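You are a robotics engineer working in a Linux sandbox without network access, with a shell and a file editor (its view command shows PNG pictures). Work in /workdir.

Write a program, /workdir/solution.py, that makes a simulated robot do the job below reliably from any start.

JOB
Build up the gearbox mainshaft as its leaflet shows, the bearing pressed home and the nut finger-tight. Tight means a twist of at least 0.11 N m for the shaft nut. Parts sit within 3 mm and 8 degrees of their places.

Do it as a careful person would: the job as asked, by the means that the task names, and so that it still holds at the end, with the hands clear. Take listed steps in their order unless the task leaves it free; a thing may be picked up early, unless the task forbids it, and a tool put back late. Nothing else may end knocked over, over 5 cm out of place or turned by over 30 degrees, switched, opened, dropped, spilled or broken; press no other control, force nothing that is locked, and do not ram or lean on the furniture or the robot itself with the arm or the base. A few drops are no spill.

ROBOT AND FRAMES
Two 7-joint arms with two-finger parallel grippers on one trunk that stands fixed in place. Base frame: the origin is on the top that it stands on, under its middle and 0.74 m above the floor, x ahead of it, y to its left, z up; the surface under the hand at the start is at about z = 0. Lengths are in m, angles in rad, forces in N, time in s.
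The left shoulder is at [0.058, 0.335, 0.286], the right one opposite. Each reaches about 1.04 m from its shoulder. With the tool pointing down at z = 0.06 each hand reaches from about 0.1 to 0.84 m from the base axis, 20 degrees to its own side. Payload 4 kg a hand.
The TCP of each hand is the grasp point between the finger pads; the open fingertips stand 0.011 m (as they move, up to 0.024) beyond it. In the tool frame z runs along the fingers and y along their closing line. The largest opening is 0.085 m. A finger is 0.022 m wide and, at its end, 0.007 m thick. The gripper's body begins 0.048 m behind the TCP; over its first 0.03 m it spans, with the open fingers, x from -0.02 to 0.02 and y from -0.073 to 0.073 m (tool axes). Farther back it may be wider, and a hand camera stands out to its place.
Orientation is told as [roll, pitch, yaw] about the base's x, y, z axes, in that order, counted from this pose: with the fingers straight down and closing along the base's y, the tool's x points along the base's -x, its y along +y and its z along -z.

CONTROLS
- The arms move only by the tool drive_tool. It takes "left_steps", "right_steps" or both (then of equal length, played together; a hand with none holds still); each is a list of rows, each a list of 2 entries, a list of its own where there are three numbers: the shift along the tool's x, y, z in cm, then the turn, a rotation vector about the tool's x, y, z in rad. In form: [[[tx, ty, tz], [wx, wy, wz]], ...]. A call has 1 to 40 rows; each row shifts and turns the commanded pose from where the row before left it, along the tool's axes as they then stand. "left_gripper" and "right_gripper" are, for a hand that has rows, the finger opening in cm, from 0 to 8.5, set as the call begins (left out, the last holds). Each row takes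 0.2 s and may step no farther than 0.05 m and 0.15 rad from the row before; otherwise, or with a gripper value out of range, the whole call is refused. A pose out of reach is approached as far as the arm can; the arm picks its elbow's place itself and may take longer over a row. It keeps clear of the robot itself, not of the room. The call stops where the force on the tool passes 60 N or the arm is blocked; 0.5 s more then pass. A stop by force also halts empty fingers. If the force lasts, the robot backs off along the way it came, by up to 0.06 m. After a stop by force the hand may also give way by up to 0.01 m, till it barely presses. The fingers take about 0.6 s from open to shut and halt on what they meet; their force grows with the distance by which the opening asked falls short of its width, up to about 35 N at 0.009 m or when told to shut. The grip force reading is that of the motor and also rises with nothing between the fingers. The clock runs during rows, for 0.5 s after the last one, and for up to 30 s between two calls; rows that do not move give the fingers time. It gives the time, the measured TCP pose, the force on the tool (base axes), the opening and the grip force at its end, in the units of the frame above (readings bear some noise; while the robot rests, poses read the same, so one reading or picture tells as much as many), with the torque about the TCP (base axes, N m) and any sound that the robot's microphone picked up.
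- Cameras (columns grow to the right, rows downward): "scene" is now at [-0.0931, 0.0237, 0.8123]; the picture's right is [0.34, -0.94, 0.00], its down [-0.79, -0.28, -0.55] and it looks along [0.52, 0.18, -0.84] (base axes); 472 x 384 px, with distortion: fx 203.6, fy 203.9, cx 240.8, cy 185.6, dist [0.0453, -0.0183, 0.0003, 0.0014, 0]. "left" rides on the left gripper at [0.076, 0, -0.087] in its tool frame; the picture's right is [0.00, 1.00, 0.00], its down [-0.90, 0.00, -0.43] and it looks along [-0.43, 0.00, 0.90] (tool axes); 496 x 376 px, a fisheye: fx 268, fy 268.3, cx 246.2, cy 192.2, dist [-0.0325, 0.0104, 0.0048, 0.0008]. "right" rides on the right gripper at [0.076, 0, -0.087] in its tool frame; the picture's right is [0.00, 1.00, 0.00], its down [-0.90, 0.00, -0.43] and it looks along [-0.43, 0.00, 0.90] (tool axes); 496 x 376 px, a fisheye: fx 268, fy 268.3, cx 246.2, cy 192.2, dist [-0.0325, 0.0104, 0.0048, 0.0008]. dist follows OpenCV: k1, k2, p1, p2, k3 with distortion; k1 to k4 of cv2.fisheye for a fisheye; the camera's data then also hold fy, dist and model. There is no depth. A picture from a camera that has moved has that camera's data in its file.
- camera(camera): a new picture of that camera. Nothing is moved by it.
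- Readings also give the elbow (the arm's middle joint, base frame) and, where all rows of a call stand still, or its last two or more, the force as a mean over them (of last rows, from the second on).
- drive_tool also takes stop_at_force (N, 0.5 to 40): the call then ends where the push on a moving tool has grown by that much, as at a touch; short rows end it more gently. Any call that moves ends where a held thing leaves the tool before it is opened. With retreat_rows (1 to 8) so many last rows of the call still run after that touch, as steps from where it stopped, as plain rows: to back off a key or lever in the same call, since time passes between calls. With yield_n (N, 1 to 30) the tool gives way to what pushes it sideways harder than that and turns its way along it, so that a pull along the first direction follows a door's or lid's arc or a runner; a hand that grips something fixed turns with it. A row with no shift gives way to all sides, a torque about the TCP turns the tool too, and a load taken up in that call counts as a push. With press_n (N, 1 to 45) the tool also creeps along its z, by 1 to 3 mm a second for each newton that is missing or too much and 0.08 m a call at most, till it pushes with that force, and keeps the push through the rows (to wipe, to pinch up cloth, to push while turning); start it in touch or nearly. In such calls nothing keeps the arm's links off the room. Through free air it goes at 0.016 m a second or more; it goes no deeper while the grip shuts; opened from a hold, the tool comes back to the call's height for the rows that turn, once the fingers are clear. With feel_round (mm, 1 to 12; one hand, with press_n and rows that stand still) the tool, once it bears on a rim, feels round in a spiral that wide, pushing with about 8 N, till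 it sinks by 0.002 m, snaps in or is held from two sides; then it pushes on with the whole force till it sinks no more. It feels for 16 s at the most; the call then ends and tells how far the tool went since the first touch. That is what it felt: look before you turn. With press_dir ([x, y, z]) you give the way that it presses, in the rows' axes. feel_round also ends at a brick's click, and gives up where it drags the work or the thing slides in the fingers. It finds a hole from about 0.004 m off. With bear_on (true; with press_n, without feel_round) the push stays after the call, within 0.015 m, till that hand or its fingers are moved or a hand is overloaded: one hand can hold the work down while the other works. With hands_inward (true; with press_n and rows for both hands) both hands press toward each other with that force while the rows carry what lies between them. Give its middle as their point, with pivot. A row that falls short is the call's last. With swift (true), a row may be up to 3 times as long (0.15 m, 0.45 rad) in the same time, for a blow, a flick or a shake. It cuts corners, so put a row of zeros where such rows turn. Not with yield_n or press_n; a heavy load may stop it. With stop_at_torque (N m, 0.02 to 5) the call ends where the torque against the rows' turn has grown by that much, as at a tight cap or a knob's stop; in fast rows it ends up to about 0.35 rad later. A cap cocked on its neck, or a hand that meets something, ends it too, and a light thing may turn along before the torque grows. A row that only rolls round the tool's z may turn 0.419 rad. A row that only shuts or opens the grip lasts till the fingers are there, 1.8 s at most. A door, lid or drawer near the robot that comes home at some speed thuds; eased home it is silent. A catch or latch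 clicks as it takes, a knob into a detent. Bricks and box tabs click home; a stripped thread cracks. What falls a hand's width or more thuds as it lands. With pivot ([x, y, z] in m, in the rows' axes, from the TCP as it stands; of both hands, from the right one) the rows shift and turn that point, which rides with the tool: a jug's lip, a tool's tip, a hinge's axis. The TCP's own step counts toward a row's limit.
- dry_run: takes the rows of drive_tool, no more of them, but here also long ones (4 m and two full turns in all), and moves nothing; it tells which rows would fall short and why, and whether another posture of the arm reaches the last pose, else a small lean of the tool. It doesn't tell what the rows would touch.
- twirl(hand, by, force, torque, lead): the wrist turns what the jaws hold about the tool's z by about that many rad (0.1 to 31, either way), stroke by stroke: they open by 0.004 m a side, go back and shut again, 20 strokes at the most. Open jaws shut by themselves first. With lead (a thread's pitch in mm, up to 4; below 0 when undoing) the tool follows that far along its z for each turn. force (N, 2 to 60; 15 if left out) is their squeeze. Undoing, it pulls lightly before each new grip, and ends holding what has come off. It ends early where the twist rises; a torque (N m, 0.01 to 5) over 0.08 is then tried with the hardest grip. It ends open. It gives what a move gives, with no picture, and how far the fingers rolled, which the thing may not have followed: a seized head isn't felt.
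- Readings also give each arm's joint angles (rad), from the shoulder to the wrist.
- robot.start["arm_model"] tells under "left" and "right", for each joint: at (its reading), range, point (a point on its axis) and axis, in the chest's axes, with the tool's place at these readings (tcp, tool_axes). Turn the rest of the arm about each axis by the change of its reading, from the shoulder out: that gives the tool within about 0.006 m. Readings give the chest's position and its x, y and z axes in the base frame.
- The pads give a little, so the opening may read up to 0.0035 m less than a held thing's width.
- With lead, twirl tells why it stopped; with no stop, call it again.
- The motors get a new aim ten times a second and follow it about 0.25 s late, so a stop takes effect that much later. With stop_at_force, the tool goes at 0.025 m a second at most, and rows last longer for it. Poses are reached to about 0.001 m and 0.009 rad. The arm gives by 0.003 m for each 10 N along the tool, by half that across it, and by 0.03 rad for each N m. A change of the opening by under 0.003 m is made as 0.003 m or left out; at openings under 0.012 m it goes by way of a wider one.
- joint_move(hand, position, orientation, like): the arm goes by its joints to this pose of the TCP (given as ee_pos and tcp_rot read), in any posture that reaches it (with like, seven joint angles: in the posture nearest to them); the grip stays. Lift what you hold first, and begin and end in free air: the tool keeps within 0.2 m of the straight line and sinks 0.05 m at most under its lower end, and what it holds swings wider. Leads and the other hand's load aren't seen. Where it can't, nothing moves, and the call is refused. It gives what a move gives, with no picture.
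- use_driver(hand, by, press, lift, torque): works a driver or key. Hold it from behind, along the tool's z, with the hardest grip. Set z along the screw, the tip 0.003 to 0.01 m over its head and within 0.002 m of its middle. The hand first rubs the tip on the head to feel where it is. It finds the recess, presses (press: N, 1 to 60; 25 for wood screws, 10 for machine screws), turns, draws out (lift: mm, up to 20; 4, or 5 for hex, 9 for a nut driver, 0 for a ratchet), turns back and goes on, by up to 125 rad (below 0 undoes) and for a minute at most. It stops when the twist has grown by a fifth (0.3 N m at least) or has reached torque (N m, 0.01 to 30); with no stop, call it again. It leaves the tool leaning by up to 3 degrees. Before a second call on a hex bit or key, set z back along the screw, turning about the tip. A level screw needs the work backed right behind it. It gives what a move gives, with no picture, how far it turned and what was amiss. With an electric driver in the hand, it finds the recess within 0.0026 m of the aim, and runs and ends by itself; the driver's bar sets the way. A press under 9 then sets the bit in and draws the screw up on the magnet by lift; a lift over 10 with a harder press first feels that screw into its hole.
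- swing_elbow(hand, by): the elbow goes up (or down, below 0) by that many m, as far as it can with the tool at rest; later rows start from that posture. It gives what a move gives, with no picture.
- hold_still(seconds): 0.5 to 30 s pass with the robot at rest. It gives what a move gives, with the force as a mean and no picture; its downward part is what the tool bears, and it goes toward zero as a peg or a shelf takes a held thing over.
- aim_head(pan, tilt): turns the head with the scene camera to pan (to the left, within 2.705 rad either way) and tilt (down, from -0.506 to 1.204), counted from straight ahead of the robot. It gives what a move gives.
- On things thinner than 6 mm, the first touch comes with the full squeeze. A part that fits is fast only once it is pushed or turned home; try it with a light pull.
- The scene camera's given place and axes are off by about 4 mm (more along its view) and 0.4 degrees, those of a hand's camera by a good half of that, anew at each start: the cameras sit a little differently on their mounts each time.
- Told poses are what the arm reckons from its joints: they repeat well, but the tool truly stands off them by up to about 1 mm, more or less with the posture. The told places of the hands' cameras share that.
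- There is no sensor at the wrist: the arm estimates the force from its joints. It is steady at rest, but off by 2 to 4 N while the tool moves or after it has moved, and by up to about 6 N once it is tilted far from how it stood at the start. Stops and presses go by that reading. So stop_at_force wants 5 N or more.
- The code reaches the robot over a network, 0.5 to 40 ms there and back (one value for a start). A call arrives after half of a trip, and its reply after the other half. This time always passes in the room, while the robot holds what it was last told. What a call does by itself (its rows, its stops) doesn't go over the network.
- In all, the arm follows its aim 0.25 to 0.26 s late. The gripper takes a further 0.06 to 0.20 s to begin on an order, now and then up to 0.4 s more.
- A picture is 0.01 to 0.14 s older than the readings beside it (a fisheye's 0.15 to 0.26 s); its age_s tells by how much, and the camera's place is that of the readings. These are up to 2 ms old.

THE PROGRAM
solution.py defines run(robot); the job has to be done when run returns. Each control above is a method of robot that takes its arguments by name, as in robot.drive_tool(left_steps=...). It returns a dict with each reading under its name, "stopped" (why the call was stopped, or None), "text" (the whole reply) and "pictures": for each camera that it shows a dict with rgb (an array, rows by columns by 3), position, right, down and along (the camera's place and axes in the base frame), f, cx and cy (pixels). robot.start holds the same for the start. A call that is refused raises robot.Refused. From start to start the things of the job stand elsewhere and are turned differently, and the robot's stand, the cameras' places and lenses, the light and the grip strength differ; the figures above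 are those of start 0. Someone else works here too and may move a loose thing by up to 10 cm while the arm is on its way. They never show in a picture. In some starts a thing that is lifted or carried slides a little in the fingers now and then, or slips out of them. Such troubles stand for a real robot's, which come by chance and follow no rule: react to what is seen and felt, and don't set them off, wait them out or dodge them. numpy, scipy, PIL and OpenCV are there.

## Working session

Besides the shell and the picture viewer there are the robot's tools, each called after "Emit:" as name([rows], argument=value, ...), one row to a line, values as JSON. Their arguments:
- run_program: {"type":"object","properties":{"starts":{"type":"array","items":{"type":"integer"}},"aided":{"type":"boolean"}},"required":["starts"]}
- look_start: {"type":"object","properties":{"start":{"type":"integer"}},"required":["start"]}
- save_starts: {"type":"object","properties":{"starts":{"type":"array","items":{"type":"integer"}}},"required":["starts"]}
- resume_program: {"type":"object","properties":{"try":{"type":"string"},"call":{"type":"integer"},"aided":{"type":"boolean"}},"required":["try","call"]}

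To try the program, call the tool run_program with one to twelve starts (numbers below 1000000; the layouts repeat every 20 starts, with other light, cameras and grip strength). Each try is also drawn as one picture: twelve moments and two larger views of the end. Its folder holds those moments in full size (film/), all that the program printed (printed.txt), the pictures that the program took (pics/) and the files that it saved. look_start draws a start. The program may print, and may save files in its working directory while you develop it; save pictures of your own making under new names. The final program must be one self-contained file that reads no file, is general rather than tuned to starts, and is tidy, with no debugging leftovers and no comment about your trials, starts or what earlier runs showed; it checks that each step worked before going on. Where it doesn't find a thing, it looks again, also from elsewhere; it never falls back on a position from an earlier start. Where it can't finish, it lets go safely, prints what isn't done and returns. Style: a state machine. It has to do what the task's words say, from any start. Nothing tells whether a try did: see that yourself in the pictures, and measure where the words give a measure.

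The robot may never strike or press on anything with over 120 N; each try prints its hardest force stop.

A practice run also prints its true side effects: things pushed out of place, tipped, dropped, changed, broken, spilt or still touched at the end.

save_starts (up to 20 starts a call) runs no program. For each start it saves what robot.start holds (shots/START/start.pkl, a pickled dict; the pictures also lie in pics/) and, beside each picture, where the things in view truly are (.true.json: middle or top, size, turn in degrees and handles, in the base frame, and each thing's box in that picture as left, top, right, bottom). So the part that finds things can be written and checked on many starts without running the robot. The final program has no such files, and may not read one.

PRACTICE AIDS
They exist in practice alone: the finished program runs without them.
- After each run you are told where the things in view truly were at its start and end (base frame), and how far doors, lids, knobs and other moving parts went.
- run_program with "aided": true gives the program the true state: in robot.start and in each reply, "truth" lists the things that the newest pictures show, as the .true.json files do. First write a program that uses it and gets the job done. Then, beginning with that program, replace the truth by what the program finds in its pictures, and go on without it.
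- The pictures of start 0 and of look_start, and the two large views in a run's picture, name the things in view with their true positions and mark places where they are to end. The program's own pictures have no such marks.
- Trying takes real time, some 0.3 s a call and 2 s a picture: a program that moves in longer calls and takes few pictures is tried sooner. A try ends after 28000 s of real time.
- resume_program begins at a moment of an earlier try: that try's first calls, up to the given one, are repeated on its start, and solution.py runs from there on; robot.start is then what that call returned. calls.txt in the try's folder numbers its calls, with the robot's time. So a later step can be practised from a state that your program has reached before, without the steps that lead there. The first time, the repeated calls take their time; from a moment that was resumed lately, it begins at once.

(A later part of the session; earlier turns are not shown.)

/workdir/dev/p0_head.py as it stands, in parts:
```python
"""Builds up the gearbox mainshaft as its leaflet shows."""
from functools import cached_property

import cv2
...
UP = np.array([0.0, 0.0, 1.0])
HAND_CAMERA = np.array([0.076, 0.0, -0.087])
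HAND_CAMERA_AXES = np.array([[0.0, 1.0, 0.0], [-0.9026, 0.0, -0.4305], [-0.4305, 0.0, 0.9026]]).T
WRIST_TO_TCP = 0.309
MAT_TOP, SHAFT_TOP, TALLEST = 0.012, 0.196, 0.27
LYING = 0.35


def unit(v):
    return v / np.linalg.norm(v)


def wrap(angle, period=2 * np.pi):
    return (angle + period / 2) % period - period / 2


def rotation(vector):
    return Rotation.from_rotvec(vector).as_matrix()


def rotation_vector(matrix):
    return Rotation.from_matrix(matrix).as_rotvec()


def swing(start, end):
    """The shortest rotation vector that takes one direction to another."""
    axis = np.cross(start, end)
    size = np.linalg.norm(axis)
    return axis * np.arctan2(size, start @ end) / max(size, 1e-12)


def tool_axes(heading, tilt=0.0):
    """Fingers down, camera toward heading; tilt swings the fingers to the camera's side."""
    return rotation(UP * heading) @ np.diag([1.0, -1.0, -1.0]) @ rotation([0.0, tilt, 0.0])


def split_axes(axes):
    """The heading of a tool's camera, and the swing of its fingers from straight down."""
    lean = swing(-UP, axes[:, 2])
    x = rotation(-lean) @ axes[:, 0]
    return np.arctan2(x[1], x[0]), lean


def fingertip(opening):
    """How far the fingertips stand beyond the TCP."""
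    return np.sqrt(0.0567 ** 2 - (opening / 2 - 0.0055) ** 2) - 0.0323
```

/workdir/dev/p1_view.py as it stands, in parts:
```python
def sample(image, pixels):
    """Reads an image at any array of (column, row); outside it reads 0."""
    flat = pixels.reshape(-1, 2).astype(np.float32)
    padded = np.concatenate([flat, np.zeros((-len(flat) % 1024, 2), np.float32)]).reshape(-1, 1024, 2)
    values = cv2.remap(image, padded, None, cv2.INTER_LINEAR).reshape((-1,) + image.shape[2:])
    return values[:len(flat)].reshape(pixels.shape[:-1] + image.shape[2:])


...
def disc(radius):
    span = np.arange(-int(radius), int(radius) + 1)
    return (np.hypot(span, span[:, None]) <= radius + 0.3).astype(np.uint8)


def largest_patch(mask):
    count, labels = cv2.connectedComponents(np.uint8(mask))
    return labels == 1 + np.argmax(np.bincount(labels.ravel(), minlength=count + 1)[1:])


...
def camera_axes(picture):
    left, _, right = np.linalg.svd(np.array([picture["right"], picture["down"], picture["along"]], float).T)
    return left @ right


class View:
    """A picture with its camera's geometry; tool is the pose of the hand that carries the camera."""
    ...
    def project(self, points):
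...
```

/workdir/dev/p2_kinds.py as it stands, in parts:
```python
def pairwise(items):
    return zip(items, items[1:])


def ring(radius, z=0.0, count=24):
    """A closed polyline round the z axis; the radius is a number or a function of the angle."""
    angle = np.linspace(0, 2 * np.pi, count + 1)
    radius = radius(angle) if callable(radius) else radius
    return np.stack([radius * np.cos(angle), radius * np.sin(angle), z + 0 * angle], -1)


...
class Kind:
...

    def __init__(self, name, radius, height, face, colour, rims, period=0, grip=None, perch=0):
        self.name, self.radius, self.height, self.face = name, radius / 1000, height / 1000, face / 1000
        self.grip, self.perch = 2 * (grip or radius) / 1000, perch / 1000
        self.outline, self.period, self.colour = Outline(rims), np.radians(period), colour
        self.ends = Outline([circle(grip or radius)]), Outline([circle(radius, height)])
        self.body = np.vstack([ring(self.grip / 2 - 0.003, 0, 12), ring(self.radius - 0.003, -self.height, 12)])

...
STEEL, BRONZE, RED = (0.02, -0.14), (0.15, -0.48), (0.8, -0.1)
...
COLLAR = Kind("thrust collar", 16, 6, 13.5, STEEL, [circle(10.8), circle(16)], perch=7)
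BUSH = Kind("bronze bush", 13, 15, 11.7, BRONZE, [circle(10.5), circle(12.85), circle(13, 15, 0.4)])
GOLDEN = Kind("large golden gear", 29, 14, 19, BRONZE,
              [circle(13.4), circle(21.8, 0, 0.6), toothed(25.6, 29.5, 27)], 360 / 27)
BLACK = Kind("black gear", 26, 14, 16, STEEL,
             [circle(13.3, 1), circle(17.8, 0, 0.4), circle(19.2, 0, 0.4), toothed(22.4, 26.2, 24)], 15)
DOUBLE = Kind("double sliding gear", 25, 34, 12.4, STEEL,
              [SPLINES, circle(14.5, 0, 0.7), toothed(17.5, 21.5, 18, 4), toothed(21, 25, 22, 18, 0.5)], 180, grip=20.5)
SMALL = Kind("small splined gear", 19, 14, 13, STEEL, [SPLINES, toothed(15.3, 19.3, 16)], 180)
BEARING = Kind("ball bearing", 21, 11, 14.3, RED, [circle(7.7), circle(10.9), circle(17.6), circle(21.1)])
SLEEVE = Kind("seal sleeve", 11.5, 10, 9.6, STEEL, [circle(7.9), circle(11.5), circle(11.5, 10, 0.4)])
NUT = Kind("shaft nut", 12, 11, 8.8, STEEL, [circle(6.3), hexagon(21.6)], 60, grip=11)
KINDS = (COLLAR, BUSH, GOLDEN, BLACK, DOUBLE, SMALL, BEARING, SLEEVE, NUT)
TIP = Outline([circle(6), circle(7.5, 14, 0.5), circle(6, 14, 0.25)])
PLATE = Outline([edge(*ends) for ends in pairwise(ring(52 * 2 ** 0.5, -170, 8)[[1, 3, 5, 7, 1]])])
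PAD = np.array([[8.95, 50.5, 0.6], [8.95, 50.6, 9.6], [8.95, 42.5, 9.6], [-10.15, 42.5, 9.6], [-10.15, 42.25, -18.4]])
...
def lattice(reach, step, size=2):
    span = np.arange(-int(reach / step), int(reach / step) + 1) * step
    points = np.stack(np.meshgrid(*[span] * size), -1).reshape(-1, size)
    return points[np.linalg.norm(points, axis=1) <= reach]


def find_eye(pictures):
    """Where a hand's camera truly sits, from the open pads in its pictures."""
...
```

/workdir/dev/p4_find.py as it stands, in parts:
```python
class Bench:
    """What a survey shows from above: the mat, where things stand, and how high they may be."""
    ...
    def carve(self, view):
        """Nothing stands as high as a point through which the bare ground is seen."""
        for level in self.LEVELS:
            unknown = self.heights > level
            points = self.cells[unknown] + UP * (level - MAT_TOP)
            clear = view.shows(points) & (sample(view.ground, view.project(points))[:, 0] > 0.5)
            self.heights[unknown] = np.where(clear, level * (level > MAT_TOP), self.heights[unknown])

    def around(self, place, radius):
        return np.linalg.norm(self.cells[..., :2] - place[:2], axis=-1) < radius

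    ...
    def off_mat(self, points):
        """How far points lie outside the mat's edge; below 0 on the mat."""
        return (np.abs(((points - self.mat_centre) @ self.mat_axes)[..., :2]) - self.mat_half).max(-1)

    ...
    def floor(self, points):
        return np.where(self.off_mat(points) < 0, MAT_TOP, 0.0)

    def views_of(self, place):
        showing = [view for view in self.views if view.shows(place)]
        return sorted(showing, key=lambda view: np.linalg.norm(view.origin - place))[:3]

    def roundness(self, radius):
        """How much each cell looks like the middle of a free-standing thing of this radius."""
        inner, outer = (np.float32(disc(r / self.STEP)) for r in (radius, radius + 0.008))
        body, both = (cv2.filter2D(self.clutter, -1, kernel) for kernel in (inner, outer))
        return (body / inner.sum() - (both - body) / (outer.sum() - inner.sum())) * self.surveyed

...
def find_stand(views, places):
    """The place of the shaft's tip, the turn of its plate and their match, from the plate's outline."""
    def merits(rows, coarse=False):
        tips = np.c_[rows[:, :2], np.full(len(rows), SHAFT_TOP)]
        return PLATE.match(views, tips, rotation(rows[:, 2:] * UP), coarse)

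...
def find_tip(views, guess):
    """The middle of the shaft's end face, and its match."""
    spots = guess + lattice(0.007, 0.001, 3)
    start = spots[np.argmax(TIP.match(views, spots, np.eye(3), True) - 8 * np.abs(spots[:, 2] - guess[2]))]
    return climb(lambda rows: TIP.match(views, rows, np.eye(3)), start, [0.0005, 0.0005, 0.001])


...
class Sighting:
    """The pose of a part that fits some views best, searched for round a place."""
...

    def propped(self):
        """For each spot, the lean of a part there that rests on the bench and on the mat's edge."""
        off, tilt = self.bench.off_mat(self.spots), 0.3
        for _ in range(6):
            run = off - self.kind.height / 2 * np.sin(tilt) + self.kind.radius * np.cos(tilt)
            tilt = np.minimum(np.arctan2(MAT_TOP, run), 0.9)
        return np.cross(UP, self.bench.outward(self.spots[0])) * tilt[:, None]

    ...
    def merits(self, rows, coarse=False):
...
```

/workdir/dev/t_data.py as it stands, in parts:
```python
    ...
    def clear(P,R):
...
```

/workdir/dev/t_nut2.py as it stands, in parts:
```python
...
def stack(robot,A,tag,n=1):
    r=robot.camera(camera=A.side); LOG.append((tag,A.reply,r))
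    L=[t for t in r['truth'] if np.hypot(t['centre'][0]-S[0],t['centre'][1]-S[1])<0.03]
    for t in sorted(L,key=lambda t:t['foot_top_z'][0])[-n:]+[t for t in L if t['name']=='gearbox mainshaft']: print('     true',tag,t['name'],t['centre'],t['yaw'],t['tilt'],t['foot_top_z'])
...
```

```bash
cd /workdir/dev; cat > p3_arm.py <<'E'
class Arm:
    """One arm with its gripper and camera. Every move starts from the measured pose."""

    def __init__(self, robot, side):
        self.robot, self.side, self.sign = robot, side, 1 if side == "left" else -1
        model = robot.start["arm_model"][side]
        self.shoulder = np.array(model["point"][1]) + robot.start["chest position"]
        self.roll_sense = np.sign(model["axis"][6][2])
        self.eye, self.open_pictures = HAND_CAMERA, []
        self.read(robot.start)

    def read(self, reply):
        self.reply = reply
        self.position = np.array(reply[self.side + "_ee_pos"])
        turn = Rotation.from_euler("xyz", reply[self.side + "_tcp_rot"]).as_matrix()
        self.axes = turn @ np.diag([-1.0, 1.0, -1.0])
        self.opening = reply[self.side + "_finger_gap"]
        self.roll = self.roll_sense * reply[self.side + "_joint angles"][6]

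    def look(self):
        reply = self.robot.camera(camera=self.side)
        picture = reply["pictures"][self.side]
        if self.opening > WIDE_OPEN - 0.001 and len(self.open_pictures) < 5:
            self.open_pictures.append(picture)
            self.eye = find_eye(self.open_pictures)
        record(self, reply)  #DBG
        return View(picture, self.position + self.axes @ self.eye, self.axes @ HAND_CAMERA_AXES, (self.position, self.axes))

    def polar(self, position, axes):
        """Bearing, distance and height of the wrist from the shoulder."""
        wrist = position - WRIST_TO_TCP * axes[:, 2] - self.shoulder
        return np.array([np.arctan2(wrist[1], wrist[0]), np.hypot(wrist[0], wrist[1]), wrist[2]])

    def roll_at(self, position, axes):
        return wrap(split_axes(axes)[0] - self.polar(position, axes)[0])

    def reaches(self, position, axes):
        bearing, out, height = self.polar(position, axes)
        return (0.258 < np.hypot(out, height) < 0.715 and out > 0.165 and abs(bearing) < 1.9
                and abs(self.roll_at(position, axes)) < 2.5)

    def within_reach(self, position, nearest, farthest):
        """The place drawn in or pushed out until its distance from the shoulder suits."""
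        offset = (position - self.shoulder) * [1, 1, 0]
        return position - offset + unit(offset) * np.clip(np.linalg.norm(offset), nearest, farthest)

    def line(self, position, axes, step=0.04, start=None):
        """Poses along a straight line."""
        origin, origin_axes = start or (self.position, self.axes)
        turn = rotation_vector(axes @ origin_axes.T)
        count = int(max(np.linalg.norm(position - origin) / step, np.linalg.norm(turn) / 0.13)) + 1
        return [(origin + s * (position - origin), rotation(s * turn) @ origin_axes)
                for s in np.arange(1, count + 1) / count]

    def arc(self, start, end):
        """Poses along a way round the shoulder on which the wrist does not wind up."""
        first, last = (np.r_[self.polar(p, a)[:2], p[2], self.roll_at(p, a), split_axes(a)[1]] for p, a in (start, end))
        first[3] = self.roll + wrap(first[3] - self.roll)
        for count in range(1, 80):
            poses = []
            for bearing, out, height, roll, *lean in np.linspace(first, last, count + 1):
                a = rotation(lean) @ tool_axes(bearing + roll)
                p = self.shoulder + out * np.array([np.cos(bearing), np.sin(bearing), 0.0]) + WRIST_TO_TCP * a[:, 2]
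                poses.append((np.r_[p[:2], height], a))
            if all(np.linalg.norm(q - p) < 0.045 and np.trace(a.T @ b) > 1 + 2 * np.cos(0.14)
                   for (p, a), (q, b) in pairwise(poses)):
                break
        return poses[1:]

    def route(self, position, axes, height):
        """Poses that go up to a height, across, and down."""
        first, last = (np.r_[p[:2], max(p[2], height)] for p in (self.position, position))
        return (self.line(first, self.axes) + self.arc((first, self.axes), (last, axes))
                + self.line(position, axes, start=(last, axes)))

    def steps(self, poses):
        rows = [[(100 * a.T @ (q - p)).tolist(), rotation_vector(a.T @ b).tolist()]
                for (p, a), (q, b) in pairwise([(self.position, self.axes)] + poses)]
        return {self.side + "_steps": rows}

    def can_play(self, poses):
        sparse = poses[::-(len(poses) // 40 + 1)][::-1]
        try:
            return "fall short" not in self.robot.dry_run(**self.steps(sparse))["text"]
        except self.robot.Refused:
            return False

    def drive(self, poses, opening=None, **options):
        """Plays the poses; returns whether the last one was reached."""
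        if opening is not None:
            options[self.side + "_gripper"] = 100 * float(np.clip(opening, 0.0, WIDE_OPEN))
        for first in range(0, len(poses), 40):
            self.read(self.robot.drive_tool(**self.steps(poses[first:first + 40]), **options))
            heard(self)  #DBG
            if self.reply["stopped"] or "out of reach" in self.reply["text"]:
                return False
        return True

    def move(self, position, axes, step=0.04, **options):
        """Goes straight to a pose and lets the arm come to rest."""
        return self.drive(self.line(position, axes, step) + [(position, axes)], **options)

    def feel(self, position, axes):
        """Goes slowly to a pose, but no farther than to a touch."""
        return self.drive(self.line(position, axes, 0.004), stop_at_force=6)

    def wait(self, rows=2, **options):
        self.drive([(self.position, self.axes)] * rows, **options)


E
cat > p5_plan.py <<'E'
def hand_points(opening):
    """Points on the fingers, the gripper's body, the camera and the wrist, in tool axes."""
    tip, inner = fingertip(opening), opening / 2
    flanks = [(0.011, inner + thickness, tip - back) for thickness, back in
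              ((0.0, 0.0), (0.004, 0.0), (0.008, 0.0), (0.0, 0.01), (0.009, 0.01), (0.013, 0.02))]
    flanks += [(0.016, inner + 0.022, tip - 0.035), (0.02, 0.02, -0.048)]
    flanks += [(0.02, max(inner + 0.03, 0.06), z) for z in (-0.048, -0.063, -0.078)]
    points = [(x, side * y, z) for width, y, z in flanks for side in (-1, 1) for x in (-width, 0.0, width)]
    points += [(x, y, z) for x in (0.05, 0.076, 0.1) for y in (-0.024, 0.0, 0.024) for z in (-0.075, -0.11)]
    return np.vstack([points] + [ring(0.046, z, 10)[1:] for z in np.arange(-0.3, -0.07, 0.03)])


class Clearance:
    """Rates poses of a hand by how near they come to what may stand on the bench."""

    def __init__(self, bench, shaft, spared=None):
        heights = np.maximum(bench.heights, np.float32(0.022) * (bench.clutter > 0.35))
        if spared:
            heights[bench.around(spared.centre, spared.kind.radius + 0.005) & (heights < TALLEST)] = 0.0
        along_edge = np.abs(bench.off_mat(bench.cells)) < 0.005
        heights[along_edge] = cv2.morphologyEx(heights, cv2.MORPH_OPEN, disc(2))[along_edge]
        heights[bench.around(shaft, 0.031)] = SHAFT_TOP + 0.004
        self.bench, self.maps = bench, np.dstack([cv2.dilate(heights, disc(cells)) for cells in (0, 2, 5)])

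    def cost(self, positions, axes, opening):
        points = positions[:, None] + hand_points(opening) @ np.swapaxes(axes, 1, 2)
        heights = self.bench.under(self.maps, points)
        depths = np.clip((heights - points[..., 2:]) / 0.01, 0.0, 1.0) * (heights > 0)
        sunk = np.maximum(self.bench.floor(points) - points[..., 2], 0.0).max(1)
        return depths.sum(1) @ (1.0, 0.25, 0.05) + 10000 * sunk

    def route(self, arm, position, axes):
        """A way to a pose that passes over everything tall."""
        poses = arm.route(position, axes, CARRY_HEIGHT)
        under = np.array([p + ring(0.06, count=8) for p, _ in poses])
        tall = (self.bench.under(self.maps[..., 2], under) >= TALLEST) & (under[..., 0] > self.bench.mat_centre[0] + 0.15)
        return arm.route(position, axes, TALLEST + 0.045) if tall.any() else poses


class Hold:
    """How a part sits in a hand: its top's place in tool axes, the tool's tilt against its axis, and its turn."""

    def __init__(self, kind, top, tilt, turn):
        self.kind, self.top, self.tilt, self.turn = kind, top, tilt, turn
        self.foot = top - kind.height * np.array([np.sin(tilt), 0.0, -np.cos(tilt)])

    @classmethod
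    def after_closing(cls, part, position, axes):
        """The hold once the pads have centred a part and squared it up."""
        local = axes.T @ part.axes
        tilt = np.arctan2(local[0, 2], -local[2, 2])
        upright = tool_axes(0.0, tilt) @ local
        return cls(part.kind, axes.T @ (part.top - position) * [1, 0, 1], tilt, np.arctan2(upright[1, 0], upright[0, 0]))

    def pose(self, foot, heading):
        """The pose of the tool that has the part upright with its foot at a place."""
        axes = tool_axes(heading, self.tilt)
        return foot - axes @ self.foot, axes


def grasp_options(part):
    """Poses from which the pads close across a part's diameter, with the tool's tilt against its axis."""
    kind, options = part.kind, []
    tilts = {0.0, *(sign * tilt for sign in (-1, 1) for tilt in (0.2, 0.4, 0.6, 0.8, 1.0, min(part.tilt, 1.0)))}
    frames = [(part.top, part.axes)]
    if part.axes[2, 2] < LYING and kind is not DOUBLE:
        frames.append((2 * part.centre - part.top, part.axes * [1, -1, -1]))
    for top, frame in frames:
        downhill = np.arctan2(-frame[2, 1], -frame[2, 0]) if part.tilt and kind is not NUT else 0.0
        for heading in downhill + np.arange(0, 2 * np.pi - 0.01, np.pi / 3 if kind is NUT else np.pi / 12):
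            for tilt in tilts:
                axes = frame @ tool_axes(heading, tilt)
                for shift in {0.0, 0.007 * np.sign(tilt)}:
                    deepest = min(kind.height - 0.001, 0.013) - (0.011 - abs(shift)) * abs(np.sin(tilt))
                    for shallower in (0.0, 0.002, 0.004):
                        if axes[2, 2] < -0.4 and deepest - shallower > 0.0025:
                            touch = top - (deepest - shallower) * frame[:, 2]
                            position = touch + axes @ [shift, 0.0, -fingertip(kind.grip)]
                            options.append((position, axes, tilt, 0.008 / (deepest - shallower), top, frame))
    return options


E
cat > p6_job.py <<'E'
STEPS = ((COLLAR, 0.058), (BUSH, 0.064), (GOLDEN, 0.064), (COLLAR, 0.079), (DOUBLE, 0.085), (COLLAR, 0.119),
         (BUSH, 0.125), (BLACK, 0.125), (SMALL, 0.140), (COLLAR, 0.154), (BEARING, 0.162), (SLEEVE, 0.173), (NUT, 0.183))
MOST_SETBACKS = 14


class Job:
    """The state machine: each state is a method that does one thing, checks it and returns the next state."""

    def __init__(self, robot):
        self.robot = robot
        self.arms = [Arm(robot, "left"), Arm(robot, "right")]
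        self.arm, self.step, self.setbacks, self.surveys = self.arms[0], 0, 0, 0
        self.mat = self.bench = self.shaft = self.part = self.hold = None

    @property
    def kind(self):
        return STEPS[self.step][0]

    def run(self):
        state = self.find_mat
        while state:
            note(self, state)  #DBG
            state = state()

    def setback(self, why, state):
        """Counts a thing that went wrong in this step and names the state that tries again."""
        print(f"{self.kind.name}: {why}")
        self.setbacks += 1
        return state if self.setbacks <= MOST_SETBACKS else self.give_up

    def park(self, arm):
        place = arm.within_reach(np.array([0.28, self.mat[1] + 0.6 * arm.sign, 0.36]), 0.25, 0.6)
        if np.linalg.norm(place - arm.position) > 0.02:
            arm.drive(arm.route(place, tool_axes(arm.polar(place, tool_axes(0.0))[0]), 0.31))

    def use(self, arm):
        if arm is not self.arm:
            self.park(self.arm)
            self.arm = arm

    def travel(self, clearance, position, axes, **options):
        return self.arm.drive(clearance.route(self.arm, position, axes) + [(position, axes)], **options)

    def first_playable(self, clearance, plans):
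        """The first of the plans (an arm, the poses it is to pass, anything else) that its arm can play."""
        plans = (plan for plan in plans if all(plan[0].reaches(*pose) for pose in plan[1]))
        for plan in islice(plans, 40):
            arm, poses = plan[:2]
            self.use(arm)
            if arm.can_play(clearance.route(arm, *poses[0]) + poses[1:]):
                return plan
        return None

    # Finding things

    def find_mat(self):
        for pan in (0.35, 0.35, -0.2, 0.9):
            self.robot.aim_head(pan=pan, tilt=1.05)
            picture = self.robot.camera(camera="scene")["pictures"]["scene"]
            view = View(picture, picture["position"], camera_axes(picture))
            cells = np.stack(np.meshgrid(np.arange(0.05, 0.7, 0.004), np.arange(-0.7, 0.9, 0.004), MAT_TOP), -1)[:, :, 0]
            red, green, blue = np.moveaxis(sample(view.rgb, view.project(cells)), -1, 0)
            patch = cells[largest_patch(cv2.morphologyEx(np.uint8((green > 1.2 * red) & (green > 1.05 * blue)),
                                                         cv2.MORPH_OPEN, disc(1)))]
            if len(patch) > 800:
                parked, self.mat = self.mat is not None, (patch.min(0) + patch.max(0)) / 2
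                for arm in self.arms:
                    self.park(arm)
                if parked:
                    break
        return self.give_up if self.mat is None else self.survey

    def survey(self):
        """Pictures of the mat and its surroundings from above, from other places each time."""
        spread = (1.0, 1.3, 0.8, 1.55)[self.surveys % 4]
        self.surveys += 1
        views, toward_left = [], self.arm.sign < 0
        for column, across in enumerate(np.linspace(-0.33, 0.33, 4)[::1 if toward_left else -1]):
            for ahead, tilt in ((-0.1, 0.0), (0.13, 0.3))[::-1 if column % 2 else 1]:
                place = np.r_[self.mat[:2] + (ahead, across * spread), 0.29]
                self.use(self.arms[place[1] < 0])
                place, axes = self.arm.within_reach(place, 0.19 + 0.3 * tilt, 0.63), tool_axes(0.0, tilt)
                self.arm.drive(self.arm.route(place, axes, 0.29) + [(place, axes)], opening=WIDE_OPEN)
                views.append(self.arm.look())
        self.bench, self.candidates = Bench(views), {}
        likeliest = self.bench.cells.reshape(-1, 3)[np.argmax(self.bench.roundness(0.056) * self.bench.floor(self.bench.cells))]
        shaft, turn, match = find_stand(self.bench.views_of(likeliest), likeliest[:2] + lattice(0.012, 0.003))
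        say("stand", shaft, turn, match, self.bench.mat_centre, self.bench.mat_half)  #DBG
        if match < 0.3:
            return self.setback("the shaft's stand is not seen", self.survey)
        self.shaft, self.spline_turn = shaft, turn + np.pi / 2
        return self.choose

    def choose(self):
        """Takes the likeliest part of the kind that is due among those not looked at yet."""
        kind, bench = self.kind, self.bench
        if kind not in self.candidates:
            places = [place for place in bench.places(kind, 18) if np.linalg.norm((place - self.shaft)[:2]) > 0.035]
            seen = [Sighting(kind, bench.views_of(place), bench, place, 0.008) for place in places if bench.views_of(place)]
            self.candidates[kind] = sorted((part for part in seen if part.merit > 0.5 * kind.least), key=lambda part: part.merit)
            say("candidates", [round(float(part.merit), 2) for part in self.candidates[kind][::-1][:6]])  #DBG
        if not self.candidates[kind]:
            return self.setback("not found", self.survey)
        self.part = self.candidates[kind].pop()
        return self.inspect

    def inspect(self):
        """Looks straight at the part's face from nearby, with the hand that is to take it."""
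        part, grasp = self.part, self.plan_grasp()
        if not grasp:
            return self.setback("out of reach", self.choose)
        clearance, plans = Clearance(self.bench, self.shaft), []
        frame = rotation(swing(UP, part.axes[:, 2]) * min(1.0, 0.4 / (part.tilt + 1e-9)) * (part.axes[2, 2] > LYING))
        for heading, tilt, distance in product(np.arange(24) * np.pi / 12, (0.0, 0.25, 0.5), (0.14, 0.17, 0.21, 0.27)):
            for lean in ((0.0, 0.0, 0.0), *ring(0.3, count=4)[1:]):
                axes = frame @ rotation(lean) @ tool_axes(heading, tilt)
                position = part.top + distance * (frame @ rotation(lean))[:, 2] - axes @ HAND_CAMERA
                effort = (12 * distance + 4 * tilt + 8 * np.linalg.norm(lean)
                          + 0.2 * np.linalg.norm(axes - grasp.axes) + 9 * (axes[2, 2] > -0.6))
                plans.append((position, axes, effort))
        positions, axes, efforts = map(np.array, zip(*plans))
        order = np.argsort(efforts + clearance.cost(positions, axes, WIDE_OPEN))
        plan = self.first_playable(clearance, ((self.arm, [(positions[i], axes[i])]) for i in order))
        if not plan or not self.travel(clearance, *plan[1][0], opening=WIDE_OPEN):
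            return self.setback("no way to look at it", self.choose)
        view = self.arm.look()
        self.bench.carve(view)
        self.part = seen = Sighting(self.kind, [view], self.bench, part.centre, 0.012)
        say("look", *against_truth(seen))  #DBG
        if seen.merit < self.kind.least or self.outmatched(seen):
            gone = sample(view.ground, view.project(part.centre + ring(0.8 * self.kind.radius)))[:, 0].mean() > 0.7
            return self.setback("not where it was seen", self.survey if gone else self.choose)
        self.looked_with = self.arm
        return self.approach

    def outmatched(self, part):
        """Whether another kind of part of about that size fits the pictures better."""
        rivals = (Sighting(kind, part.views, self.bench, part.centre, 0.004) for kind in KINDS
                  if kind is not part.kind and abs(kind.radius - part.kind.radius) < 0.0045)
        return any(rival.merit > max(rival.kind.least, part.merit) + 0.03 for rival in rivals)

    # Taking a part

    def threads(self, arm):
        return any(arm.reaches(self.shaft + offset, tool_axes(heading)) for heading in (0, np.pi)
                   for offset in [unit(self.shaft * [1, 1, 0] - arm.shoulder * [1, 1, 0]) * 0.01 + UP * 0.06]) \
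            and np.linalg.norm((self.shaft - arm.shoulder)[:2]) < 0.6

    def plan_grasp(self):
        part, kind = self.part, self.kind
        clearance, options = Clearance(self.bench, self.shaft, part), grasp_options(part)
        positions, axes, tilts, shallowness = (np.array([option[i] for option in options]) for i in range(4))
        opening, hovers = 2 * kind.radius + 0.013, positions - 0.06 * axes[:, :, 2]
        costs = sum(clearance.cost(places, axes, width) * share for places, width, share in
                    ((positions, opening, 1.0), (positions, kind.grip, 0.1), ((positions + hovers) / 2, opening, 0.5),
                     (hovers, opening, 0.5)))
        costs += 2 * shallowness + 2 * (tilts != 0) + np.abs(tilts) + 8 * (1 + axes[:, 2, 2])
        ranked = []
        for arm in self.arms:
            effort = 0.4 * (arm is not self.arm) + 2 * (not self.threads(arm))
            turning = 0.15 * np.linalg.norm(axes - arm.axes, axis=(1, 2))
            ranked += [(cost, i, arm) for i, cost in enumerate(costs + effort + turning)]
        plan = self.first_playable(clearance, (
            (arm, [(hovers[i], axes[i]), (positions[i], axes[i])], i) for _, i, arm in sorted(ranked, key=lambda r: r[0])))
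        if not plan:
            return None
        i = plan[2]
        say("grasp", self.arm.side, positions[i], "heading", round(split_axes(axes[i])[0], 2), "tilt", round(tilts[i], 2), "lean", round(np.arccos(-axes[i][2, 2]), 2), "cost", round(costs[i], 1))  #DBG
        return Grasp(positions[i], axes[i], hovers[i], opening, options[i][4], options[i][5], clearance)

    def approach(self):
        """Hovers over the part, and measures it again from there."""
        views = self.part.views
        for _ in range(3):
            self.grasp = grasp = self.plan_grasp()
            if not grasp:
                return self.setback("out of reach", self.choose)
            if self.arm is not self.looked_with:
                return self.setback("wants the other hand", self.inspect)
            arm = self.arm
            away, turn = np.linalg.norm(grasp.hover - arm.position), np.linalg.norm(grasp.axes - arm.axes)
            if len(views) > 1 and away < 0.012 and turn < 0.4:
                return self.take
            line = arm.line(grasp.hover, grasp.axes) + [(grasp.hover, grasp.axes)]
            crowding = grasp.clearance.cost(*map(np.array, zip(*line)), WIDE_OPEN).max()
            if crowding < 1 and away < 0.15 and turn < 1.5 and arm.can_play(line):
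                arrived = arm.drive(line, opening=grasp.opening)
            else:
                arrived = self.travel(grasp.clearance, grasp.hover, grasp.axes, opening=grasp.opening)
            if not arrived:
                return self.setback("the way to it is barred", self.inspect)
            views = [views[0], arm.look()]
            self.part = Sighting(self.kind, views, self.bench, self.part.centre, 0.005)
            say("hover", *against_truth(self.part))  #DBG
            if self.part.merit < self.kind.least or self.part.vanished(views[1]):
                return self.setback("has moved", self.inspect)
        return self.setback("its pose stays unsure", self.inspect)

    def take(self):
        arm, grasp, kind = self.arm, self.grasp, self.kind
        arm.move(grasp.position - 0.022 * grasp.axes[:, 2] - kind.height * 0.0 * UP, grasp.axes, 0.015)
        arm.feel(grasp.position - 0.01 * grasp.axes[:, 2], grasp.axes) and arm.feel(grasp.position, grasp.axes)
        if (grasp.position - arm.position) @ grasp.axes[:, 2] > 0.003:
            for side in (-1, 1):
                tip = arm.position + arm.axes @ [0.0, side * (grasp.opening / 2 + 0.004), fingertip(grasp.opening)]
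                self.bench.clutter[self.bench.around(tip, 0.008)] = 1.0
            arm.move(grasp.hover, grasp.axes, 0.015)
            return self.setback("a finger met something", self.inspect)
        arm.wait(opening=0.0)
        self.part.top, self.part.axes = grasp.top, grasp.frame
        self.hold = Hold.after_closing(self.part, arm.position, arm.axes)
        self.width = arm.opening
        say("closed", arm.opening, "off", 1000 * (arm.position - grasp.position), "hold", 1000 * self.hold.top, round(self.hold.tilt, 3))  #DBG
        if not kind.grip - 0.006 < arm.opening < kind.grip + 0.004:
            self.hold = None
            arm.wait(opening=grasp.opening)
            arm.move(grasp.hover, grasp.axes, 0.015)
            return self.setback("the grip is not as wide as the part", self.inspect)
        arm.move(arm.position + 0.008 * grasp.frame[:, 2] * (self.part.tilt < 1), arm.axes, 0.004)
        arm.move(grasp.hover + 0.008 * UP, grasp.axes, 0.015)
        self.bench.clear(self.part.centre, kind.radius + 0.004)
        if self.lost():
            return self.recover
        squarely = not self.part.tilt and abs(self.hold.tilt) < 0.1
        return self.aim if squarely and self.threads(arm) else self.set_down

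    def lost(self):
        return self.arm.opening < self.width - 0.003

    def recover(self):
        self.hold = None
        self.arm.wait(opening=WIDE_OPEN)
        return self.setback("slipped out of the fingers", self.survey)

    def set_down(self):
        """Stands the held part on a free spot of the mat, where it can be taken squarely."""
        arm, hold, bench = self.arm, self.hold, self.bench
        clearance = Clearance(bench, self.shaft)
        free = np.uint8((clearance.maps[..., 0] == 0) & (bench.off_mat(bench.cells) < 0))
        room = (cv2.distanceTransform(free, cv2.DIST_L2, 5) * bench.STEP)[::8, ::8].ravel()
        spots = bench.cells[::8, ::8].reshape(-1, 3)
        takers = [taker for taker in self.arms if self.threads(taker)]
        easy = np.any([np.abs(np.linalg.norm((spots - taker.shoulder)[:, :2], axis=1) - 0.45) < 0.17 for taker in takers], 0)
        worth = np.where(easy & (room > self.kind.radius + 0.006), np.minimum(room, 0.06), 0.0)
        options = [(spots[i], *hold.pose(spots[i], heading), worth[i]) for i in np.argsort(-worth)[:80] if worth[i]
                   for heading in np.arange(12) * np.pi / 6]
        spots, positions, axes, worth = map(np.array, zip(*options))
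        opening = 2 * self.kind.radius + 0.013
        costs = clearance.cost(positions + 0.002 * UP, axes, opening) - 100 * worth
        costs += 0.1 * np.linalg.norm(axes - arm.axes, axis=(1, 2)) + np.linalg.norm(positions - arm.position, axis=1)
        plan = self.first_playable(clearance, (
            (arm, [(positions[i] + 0.04 * UP, axes[i]), (positions[i], axes[i])], spots[i]) for i in np.argsort(costs)))
        if not plan:
            return self.give_up
        _, (above, (position, axes)), spot = plan
        say("set down", spot)  #DBG
        self.travel(clearance, *above)
        if not self.lost():
            arm.move(position + 0.012 * UP, axes, 0.015)
            arm.feel(position - 0.004 * UP, axes)
        if self.lost():
            return self.recover
        arm.wait(opening=opening)
        arm.move(arm.position - 0.06 * axes[:, 2], axes, 0.015)
        self.hold, self.part = None, self.part.stood_at(spot)
        self.setbacks += 1
        return self.inspect if self.setbacks <= MOST_SETBACKS else self.give_up

    # Putting it on the shaft

    def aim(self):
        """Measures the shaft's tip and the part in the hand from beside the shaft."""
        arm, hold, clearance = self.arm, self.hold, Clearance(self.bench, self.shaft)
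        first = self.spline_turn - hold.turn if self.kind in SPLINED else 0.0
        plans = []
        for heading in first + np.arange(6) * np.pi / 3:
            axes = tool_axes(heading)
            poses = [(self.shaft + UP * 0.053 - axes[:, 0] * back, axes) for back in (0.076, 0.03)]
            poses += [(np.r_[self.shaft[:2], z], axes) for z in (0.24, LOWEST_OVER_SHAFT)]
            plans.append((arm, poses, heading))
        plan = self.first_playable(clearance, sorted(plans, key=lambda plan: abs(abs(arm.roll_at(*plan[1][2])) - 1.0)))
        if not plan:
            return self.setback("this hand can't reach the shaft", self.set_down)
        _, poses, self.heading = plan
        views = []
        for pose in poses[:2]:
            arm.move(*pose) if views else self.travel(clearance, *pose)
            if self.lost():
                return self.recover
            views.append(arm.look())
        tip, match = find_tip(views, self.shaft)
        say("tip", 1000 * (tip - true_shaft()), round(match, 2))  #DBG
        in_hand(self, views)  #DBG
        if match < 0.2:
            return self.setback("the shaft's tip is not where it was", self.set_down)
        self.shaft = tip
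        return self.thread

    def thread(self):
        """Lowers the part over the shaft; where it catches, it is lifted, nudged and lowered again."""
        arm, hold, kind = self.arm, self.hold, self.kind
        seat = STEPS[self.step][1] + {BEARING: 0.001, NUT: 0.009}.get(kind, 0.0)
        end = max(seat, LOWEST_OVER_SHAFT - hold.foot[2])
        nudges = [(np.zeros(3), 0.0)] + [(np.zeros(3), turn) for turn in (0.14, -0.14) if kind in SPLINED]
        nudges += [(shift, 0.0) for shift in ring(0.0012, count=6)[1:]]
        nudges += [(np.zeros(3), turn) for turn in (0.28, -0.28, 0.42, -0.42, 0.52) if kind in SPLINED]
        height = SHAFT_TOP + 0.002
        for shift, turn in nudges:
            def pose(z):
                return hold.pose(self.shaft + shift + UP * (z - SHAFT_TOP), self.heading + turn)

            arm.move(*pose(height + 0.006), 0.02)
            arm.move(*pose(height + 0.002), 0.002)
            stages = [z for z in (0.186, 0.166) if end + 0.004 < z < height] + [end - 0.002 * (end == seat)]
            for z in stages:
                if self.lost() or not arm.feel(*pose(z)):
                    break
            if self.lost():
                return self.check
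            height = (arm.position + arm.axes @ hold.foot)[2] - self.shaft[2] + SHAFT_TOP
            say("foot at", round(1000 * height, 1), "of", round(1000 * end, 1), "off", 1000 * (arm.position - pose(height)[0]), shift, turn)  #DBG
            if height < end + 0.003:
                return self.tighten if kind is NUT else self.release
            arm.move(*pose(height + 0.004), 0.002)
        arm.move(*pose(SHAFT_TOP + 0.015), 0.01)
        return self.setback("does not go on", self.set_down)

    def release(self):
        self.arm.wait(opening=2 * self.kind.radius + 0.013)
        self.hold = None
        return self.press if self.kind is BEARING else self.check

    def press(self):
        """Pushes the bearing home with a fingertip on either side of the shaft."""
        arm, axes = self.arm, tool_axes(self.heading)
        top = self.shaft + UP * (STEPS[self.step][1] + BEARING.height - SHAFT_TOP + fingertip(0.019))
        arm.move(top + 0.012 * UP, axes, 0.01)
        arm.wait(opening=0.019)
        arm.move(top + 0.007 * UP, axes, 0.002)
        arm.feel(top - 0.004 * UP, axes)
        for force in (35, 45):
            arm.wait(10, press_n=force)
            say("pressed", force, 1000 * (arm.position - top))  #DBG
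            if "snap" in arm.reply["text"]:
                break
        arm.move(top + 0.01 * UP, axes, 0.005)
        return self.check

    def tighten(self):
        """Runs the nut down until the twist rises."""
        arm, start = self.arm, self.arm.position[2]
        for _ in range(5):
            arm.read(self.robot.twirl(hand=arm.side, by=20, lead=NUT_PITCH, torque=NUT_TWIST))
            say("twirl", round(1000 * (start - arm.position[2]), 1), arm.reply["stopped"], [line for line in arm.reply["text"].split("\n") if "rolled" in line or "heard" in line])  #DBG
            if arm.reply["stopped"]:
                break
        self.hold = None
        arm.wait(opening=0.04)
        return self.check

    def check(self):
        """Sees whether the part sits at its height on the shaft."""
        arm, axes = self.arm, tool_axes(self.heading)
        self.hold = None
        arm.move(self.shaft + 0.05 * UP, axes, 0.015)
        arm.move(self.shaft + 0.04 * UP + 0.03 * axes[:, 0], axes, opening=WIDE_OPEN)
        view = arm.look()
        seated(self, view)  #DBG
        self.step, self.setbacks = self.step + 1, 0
        return self.choose if self.step < len(STEPS) else self.finish

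    def finish(self):
        self.park(self.arm)
        print("The mainshaft is built up.")

    def give_up(self):
        print("Not done: " + ", ".join(kind.name for kind, _ in STEPS[self.step:]))


def run(robot):
    try:  #DBG
        Job(robot).run()  #DBG
    finally:  #DBG
        dump()  #DBG
#FIN    Job(robot).run()
E
python3 - <<'E'
s=open('p0_head.py').read()
s=s.replace("from functools import cached_property\n","from collections import namedtuple\nfrom copy import copy\nfrom functools import cached_property\nfrom itertools import islice, product\n")
s=s.replace("LYING = 0.35\n","CARRY_HEIGHT, LOWEST_OVER_SHAFT = 0.25, 0.153\nWIDE_OPEN = 0.085\nNUT_PITCH, NUT_TWIST = 1.5, 0.25\nLYING = 0.35\n")
open('p0_head.py','w').write(s)
s=open('p2_kinds.py').read()
s=s.replace("face, colour, rims,","face, colour, least, rims,").replace("np.radians(period), colour\n","np.radians(period), colour\n        self.least = least\n")
for k,v in dict(COLLAR=.4,BUSH=.2,GOLDEN=.1,BLACK=.3,DOUBLE=.05,SMALL=.4,BEARING=.3,SLEEVE=.28,NUT=.33).items():
    import re
    s=re.sub(r'(%s = Kind\(.*?, (STEEL|BRONZE|RED),)'%k,r'\1 %s,'%v,s,count=1)
s=s.replace("SLEEVE, NUT)\n","SLEEVE, NUT)\nSPLINED = (DOUBLE, SMALL)\n",1)
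open('p2_kinds.py','w').write(s)
s=open('p4_find.py').read()
s=s.replace('''    def around(''','''    def clear(self, place, radius):
        emptied = self.around(place, radius) & (self.heights < TALLEST)
        self.heights[emptied] = self.clutter[emptied] = 0.0

    def around(''')
s=s.replace('''    def propped(self):''','''    def stood_at(self, spot):
        """The same part, upright on a spot."""
        part = copy(self)
        part.top, part.centre = spot + UP * self.kind.height, spot + UP * self.kind.height / 2
        part.axes, part.tilt = np.eye(3), 0.0
        return part

    def vanished(self, view):
        """Whether a view shows next to nothing of the part."""
        alone = copy(self)
        alone.views = [view]
        return alone.merits(self.values[None])[0] < min(0.4 * self.merit, self.kind.least - 0.15)

    def propped(self):''')
open('p4_find.py','w').write(s)
s=open('p5_plan.py').read()
s='''Grasp = namedtuple("Grasp", "position axes hover opening top frame clearance")


'''+s
open('p5_plan.py','w').write(s)
E
cat > dbg.py <<'E'
import pickle, time
np.set_printoptions(precision=3,suppress=True,linewidth=200)
LOG=[]; TRUTH=[None]; NOW={'state':'','step':0}; OUT=open('debug.txt','w'); T0=time.time()
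def say(*a): print('    ',*[np.round(x,3) if isinstance(x,(float,np.floating)) else (np.round(x,1) if isinstance(x,np.ndarray) and np.abs(x).max()>0.9 else x) for x in a],file=OUT,flush=True)
def note(job,state):
    NOW.update(state=state.__name__,step=job.step); print(f"[{job.step} {STEPS[min(job.step,12)][0].name}] {state.__name__} t={max(a.reply['t'] for a in job.arms):.0f} real={time.time()-T0:.0f} pic={len(LOG)}",file=OUT,flush=True)
def record(arm,reply):
    TRUTH[0]=reply.get('truth'); LOG.append(dict(NOW,cam=arm.side,pic=reply['pictures'][arm.side],truth=TRUTH[0],tcp=(arm.position,arm.axes,arm.opening),eye=arm.eye))
def heard(arm):
    r=arm.reply; extra=[l[:200] for l in r['text'].split('\n') if 'heard' in l or 'reach' in l]
    if extra or (r['stopped'] and "row's line" not in r['text']): say('!',arm.position,(r['stopped'] or '')[:160],extra)
def nearest(name,p):
    T=[t for t in TRUTH[0] or [] if t['name']==name]
    return min(T,key=lambda t:np.linalg.norm(np.array(t['centre'])-p)) if T else None
def against_truth(S):
    LOG[-1]['sight']=(S.kind.name,S.values,S.merit); t=nearest(S.kind.name,S.centre)
    return ['merit',round(S.merit,2),S.centre,'tilt',round(np.degrees(S.tilt))]+(['err',(1000*(S.centre-t['centre'])).round(1),'true tilt',t['tilt']] if t else [])
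def true_shaft():
    t=nearest('gearbox mainshaft',np.zeros(3)); return np.r_[t['centre'][:2],0.196] if t else np.zeros(3)
def in_hand(job,views):
    h=job.hold; a=job.arm; LOG[-1]['hold']=(h.kind.name,h.top,h.tilt,h.turn); t=nearest(h.kind.name,a.position)
    if t: say('true in hand - believed',(1000*(a.axes.T@(np.array(t['centre'])-a.position)-(h.top+h.foot)/2)).round(1),'tilt',t['tilt'],'turn err',round(np.degrees(wrap(np.radians(t['yaw'])-split_axes(a.axes)[0]-h.turn,np.pi/3))))
def seated(job,view):
    LOG[-1]['shaft']=job.shaft; k,z=STEPS[job.step]; t=nearest(k.name,np.r_[job.shaft[:2],z])
    if t: say('TRUE foot',t['foot_top_z'][0],'of',z,'OK' if abs(t['foot_top_z'][0]-z)<0.0025 else 'WRONG',t['centre'],t['tilt'])
def dump(): pickle.dump(LOG,open('log.pkl','wb'))


E
cat > build.sh <<'E'
#!/bin/bash
cd /workdir/dev
if [ "$1" = final ]; then
  cat p0_head.py p1_view.py p2_kinds.py p4_find.py p3_arm.py p5_plan.py p6_job.py | grep -v '#DBG' | sed 's/^#FIN//' > ../solution.py
else
  cat p0_head.py dbg.py p1_view.py p2_kinds.py p4_find.py p3_arm.py p5_plan.py p6_job.py $2 > ../solution.py
fi
python3 -m py_compile ../solution.py && wc -l ../solution.py; python3 -m pyflakes ../solution.py 2>/dev/null
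E
chmod +x build.sh; ./build.sh; grep -n "Kind(" -A1 p2_kinds.py | head -30
```

```text
1112 ../solution.py
80:COLLAR = Kind("thrust collar", 16, 6, 13.5, STEEL, 0.4, [circle(10.8), circle(16)], perch=7)
81:BUSH = Kind("bronze bush", 13, 15, 11.7, BRONZE, 0.2, [circle(10.5), circle(12.85), circle(13, 15, 0.4)])
82:GOLDEN = Kind("large golden gear", 29, 14, 19, BRONZE, 0.1,
83-              [circle(13.4), circle(21.8, 0, 0.6), toothed(25.6, 29.5, 27)], 360 / 27)
84:BLACK = Kind("black gear", 26, 14, 16, STEEL, 0.3,
85-             [circle(13.3, 1), circle(17.8, 0, 0.4), circle(19.2, 0, 0.4), toothed(22.4, 26.2, 24)], 15)
86:DOUBLE = Kind("double sliding gear", 25, 34, 12.4, STEEL, 0.05,
87-              [SPLINES, circle(14.5, 0, 0.7), toothed(17.5, 21.5, 18, 4), toothed(21, 25, 22, 18, 0.5)], 180, grip=20.5)
88:SMALL = Kind("small splined gear", 19, 14, 13, STEEL, 0.4, [SPLINES, toothed(15.3, 19.3, 16)], 180)
89:BEARING = Kind("ball bearing", 21, 11, 14.3, RED, 0.3, [circle(7.7), circle(10.9), circle(17.6), circle(21.1)])
90:SLEEVE = Kind("seal sleeve", 11.5, 10, 9.6, STEEL, 0.28, [circle(7.9), circle(11.5), circle(11.5, 10, 0.4)])
91:NUT = Kind("shaft nut", 12, 11, 8.8, STEEL, 0.33, [circle(6.3), hexagon(21.6)], 60, grip=11)
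92-KINDS = (COLLAR, BUSH, GOLDEN, BLACK, DOUBLE, SMALL, BEARING, SLEEVE, NUT)
```

Emit:
run_program(starts=[2], aided=true)

```text
start 2: the program crashed; ended at 16 s after 6 calls; force stops 0; side effects: none; picture: runs/016_start2/film.png
truly, at the start (base frame, m): thrust collar middle [0.385, 0.229, 0.015], turned -98.0 degrees; bronze bush middle [0.511, -0.203, 0.008], turned -94.0 degrees; large golden gear middle [0.354, 0.137, 0.019], turned -69.0 degrees; thrust collar middle [0.46, 0.173, 0.022], turned -90.0 degrees; double sliding gear middle [0.287, -0.192, 0.029], turned 77.0 degrees; thrust collar middle [0.361, -0.222, 0.015], turned -69.0 degrees; bronze bush middle [0.47, -0.07, 0.02], turned 97.0 degrees; black gear middle [0.384, -0.125, 0.019], turned -128.0 degrees; small splined gear middle [0.52, 0.115, 0.007], turned -9.0 degrees; thrust collar middle [0.46, -0.235, 0.022], turned -90.0 degrees; seal sleeve middle [0.268, 0.149, 0.017], turned -53.0 degrees; ball bearing middle [0.11, 0.052, 0.006], turned 126.0 degrees; shaft nut middle [0.484, 0.046, 0.018], turned -50.0 degrees; spark plug middle [0.487, 0.342, 0.048], turned -90.0 degrees; gearbox mainshaft middle [0.365, 0.0, 0.104], turned -90.0 degrees; carrier nut middle [0.41, 0.33, 0.006], turned -90.0 degrees
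truly, at the end (base frame, m): thrust collar middle [0.385, 0.229, 0.015], turned -98.0 degrees; bronze bush middle [0.511, -0.203, 0.008], turned -94.0 degrees; large golden gear middle [0.354, 0.137, 0.019], turned -69.0 degrees; thrust collar middle [0.46, 0.173, 0.022], turned -90.0 degrees; double sliding gear middle [0.287, -0.192, 0.029], turned 77.0 degrees; thrust collar middle [0.361, -0.222, 0.015], turned -69.0 degrees; bronze bush middle [0.47, -0.07, 0.02], turned 97.0 degrees; black gear middle [0.384, -0.125, 0.019], turned -128.0 degrees; small splined gear middle [0.52, 0.115, 0.007], turned -9.0 degrees; thrust collar middle [0.46, -0.235, 0.022], turned -90.0 degrees; seal sleeve middle [0.268, 0.149, 0.017], turned -53.0 degrees; ball bearing middle [0.11, 0.052, 0.006], turned 126.0 degrees; shaft nut middle [0.484, 0.046, 0.018], turned -50.0 degrees; starter case middle [0.355, -0.585, 0.071], turned -90.0 degrees; brush plate middle [0.295, -0.455, 0.006], turned -90.0 degrees; new armature middle [0.44, -0.426, 0.06], turned -90.0 degrees
Traceback (most recent call last):
  File "solution.py", line 1109, in run
    Job(robot).run()  #DBG
    ~~~~~~~~~~~~~~^^
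  File "solution.py", line 750, in run
    state = state()
  File "solution.py", line 808, in survey
    self.use(self.arms[place[1] < 0])
             ~~~~~~~~~^^^^^^^^^^^^^^
TypeError: list indices must be integers or slices, not numpy.bool
```

```bash
cd /workdir/dev; sed -i 's/self.arms\[place\[1\] < 0\]/self.arms[int(place[1] < 0)]/' p6_job.py; ./build.sh
```

```text
1112 ../solution.py
```

Emit:
run_program(starts=[2], aided=true)

```text
start 2: the program ran to its end; ended at 1004 s after 596 calls; force stops 0; side effects: none; picture: runs/017_start2/film.png
truly, at the start (base frame, m): thrust collar middle [0.385, 0.229, 0.015], turned -98.0 degrees; bronze bush middle [0.511, -0.203, 0.008], turned -94.0 degrees; large golden gear middle [0.354, 0.137, 0.019], turned -69.0 degrees; thrust collar middle [0.46, 0.173, 0.022], turned -90.0 degrees; double sliding gear middle [0.287, -0.192, 0.029], turned 77.0 degrees; thrust collar middle [0.361, -0.222, 0.015], turned -69.0 degrees; bronze bush middle [0.47, -0.07, 0.02], turned 97.0 degrees; black gear middle [0.384, -0.125, 0.019], turned -128.0 degrees; small splined gear middle [0.52, 0.115, 0.007], turned -9.0 degrees; thrust collar middle [0.46, -0.235, 0.022], turned -90.0 degrees; seal sleeve middle [0.268, 0.149, 0.017], turned -53.0 degrees; ball bearing middle [0.11, 0.052, 0.006], turned 126.0 degrees; shaft nut middle [0.484, 0.046, 0.018], turned -50.0 degrees; spark plug middle [0.487, 0.342, 0.048], turned -90.0 degrees; gearbox mainshaft middle [0.365, 0.0, 0.104], turned -90.0 degrees; carrier nut middle [0.41, 0.33, 0.006], turned -90.0 degrees
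truly, at the end (base frame, m): thrust collar middle [0.364, 0.0, 0.061], turned -105.0 degrees; bronze bush middle [0.365, 0.0, 0.132], turned -92.0 degrees; large golden gear middle [0.365, 0.001, 0.071], turned -62.0 degrees; thrust collar middle [0.365, 0.0, 0.157], turned -105.0 degrees; double sliding gear middle [0.365, 0.0, 0.102], turned -150.0 degrees; thrust collar middle [0.365, 0.0, 0.082], turned -44.0 degrees; bronze bush middle [0.365, 0.001, 0.071], turned -14.0 degrees; black gear middle [0.364, 0.0, 0.132], turned -164.0 degrees; small splined gear middle [0.365, 0.0, 0.147], turned -150.0 degrees; thrust collar middle [0.365, 0.0, 0.122], turned -105.0 degrees; seal sleeve middle [0.365, 0.0, 0.178], turned -51.0 degrees; ball bearing middle [0.365, 0.0, 0.167], turned 96.0 degrees; shaft nut middle [0.365, 0.0, 0.188], turned 67.0 degrees; starter case middle [0.355, -0.585, 0.071], turned -90.0 degrees; brush plate middle [0.295, -0.455, 0.006], turned -90.0 degrees; new armature middle [0.44, -0.426, 0.06], turned -90.0 degrees
solution.py:895: RuntimeWarning: invalid value encountered in arccos
  say("grasp", self.arm.side, positions[i], "heading", round(split_axes(axes[i])[0], 2), "tilt", round(tilts[i], 2), "lean", round(np.arccos(-axes[i][2, 2]), 2), "cost", round(costs[i], 1))  #DBG
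bronze bush: its pose stays unsure
bronze bush: its pose stays unsure
bronze bush: its pose stays unsure
bronze bush: its pose stays unsure
bronze bush: its pose stays unsure
The mainshaft is built up.
```

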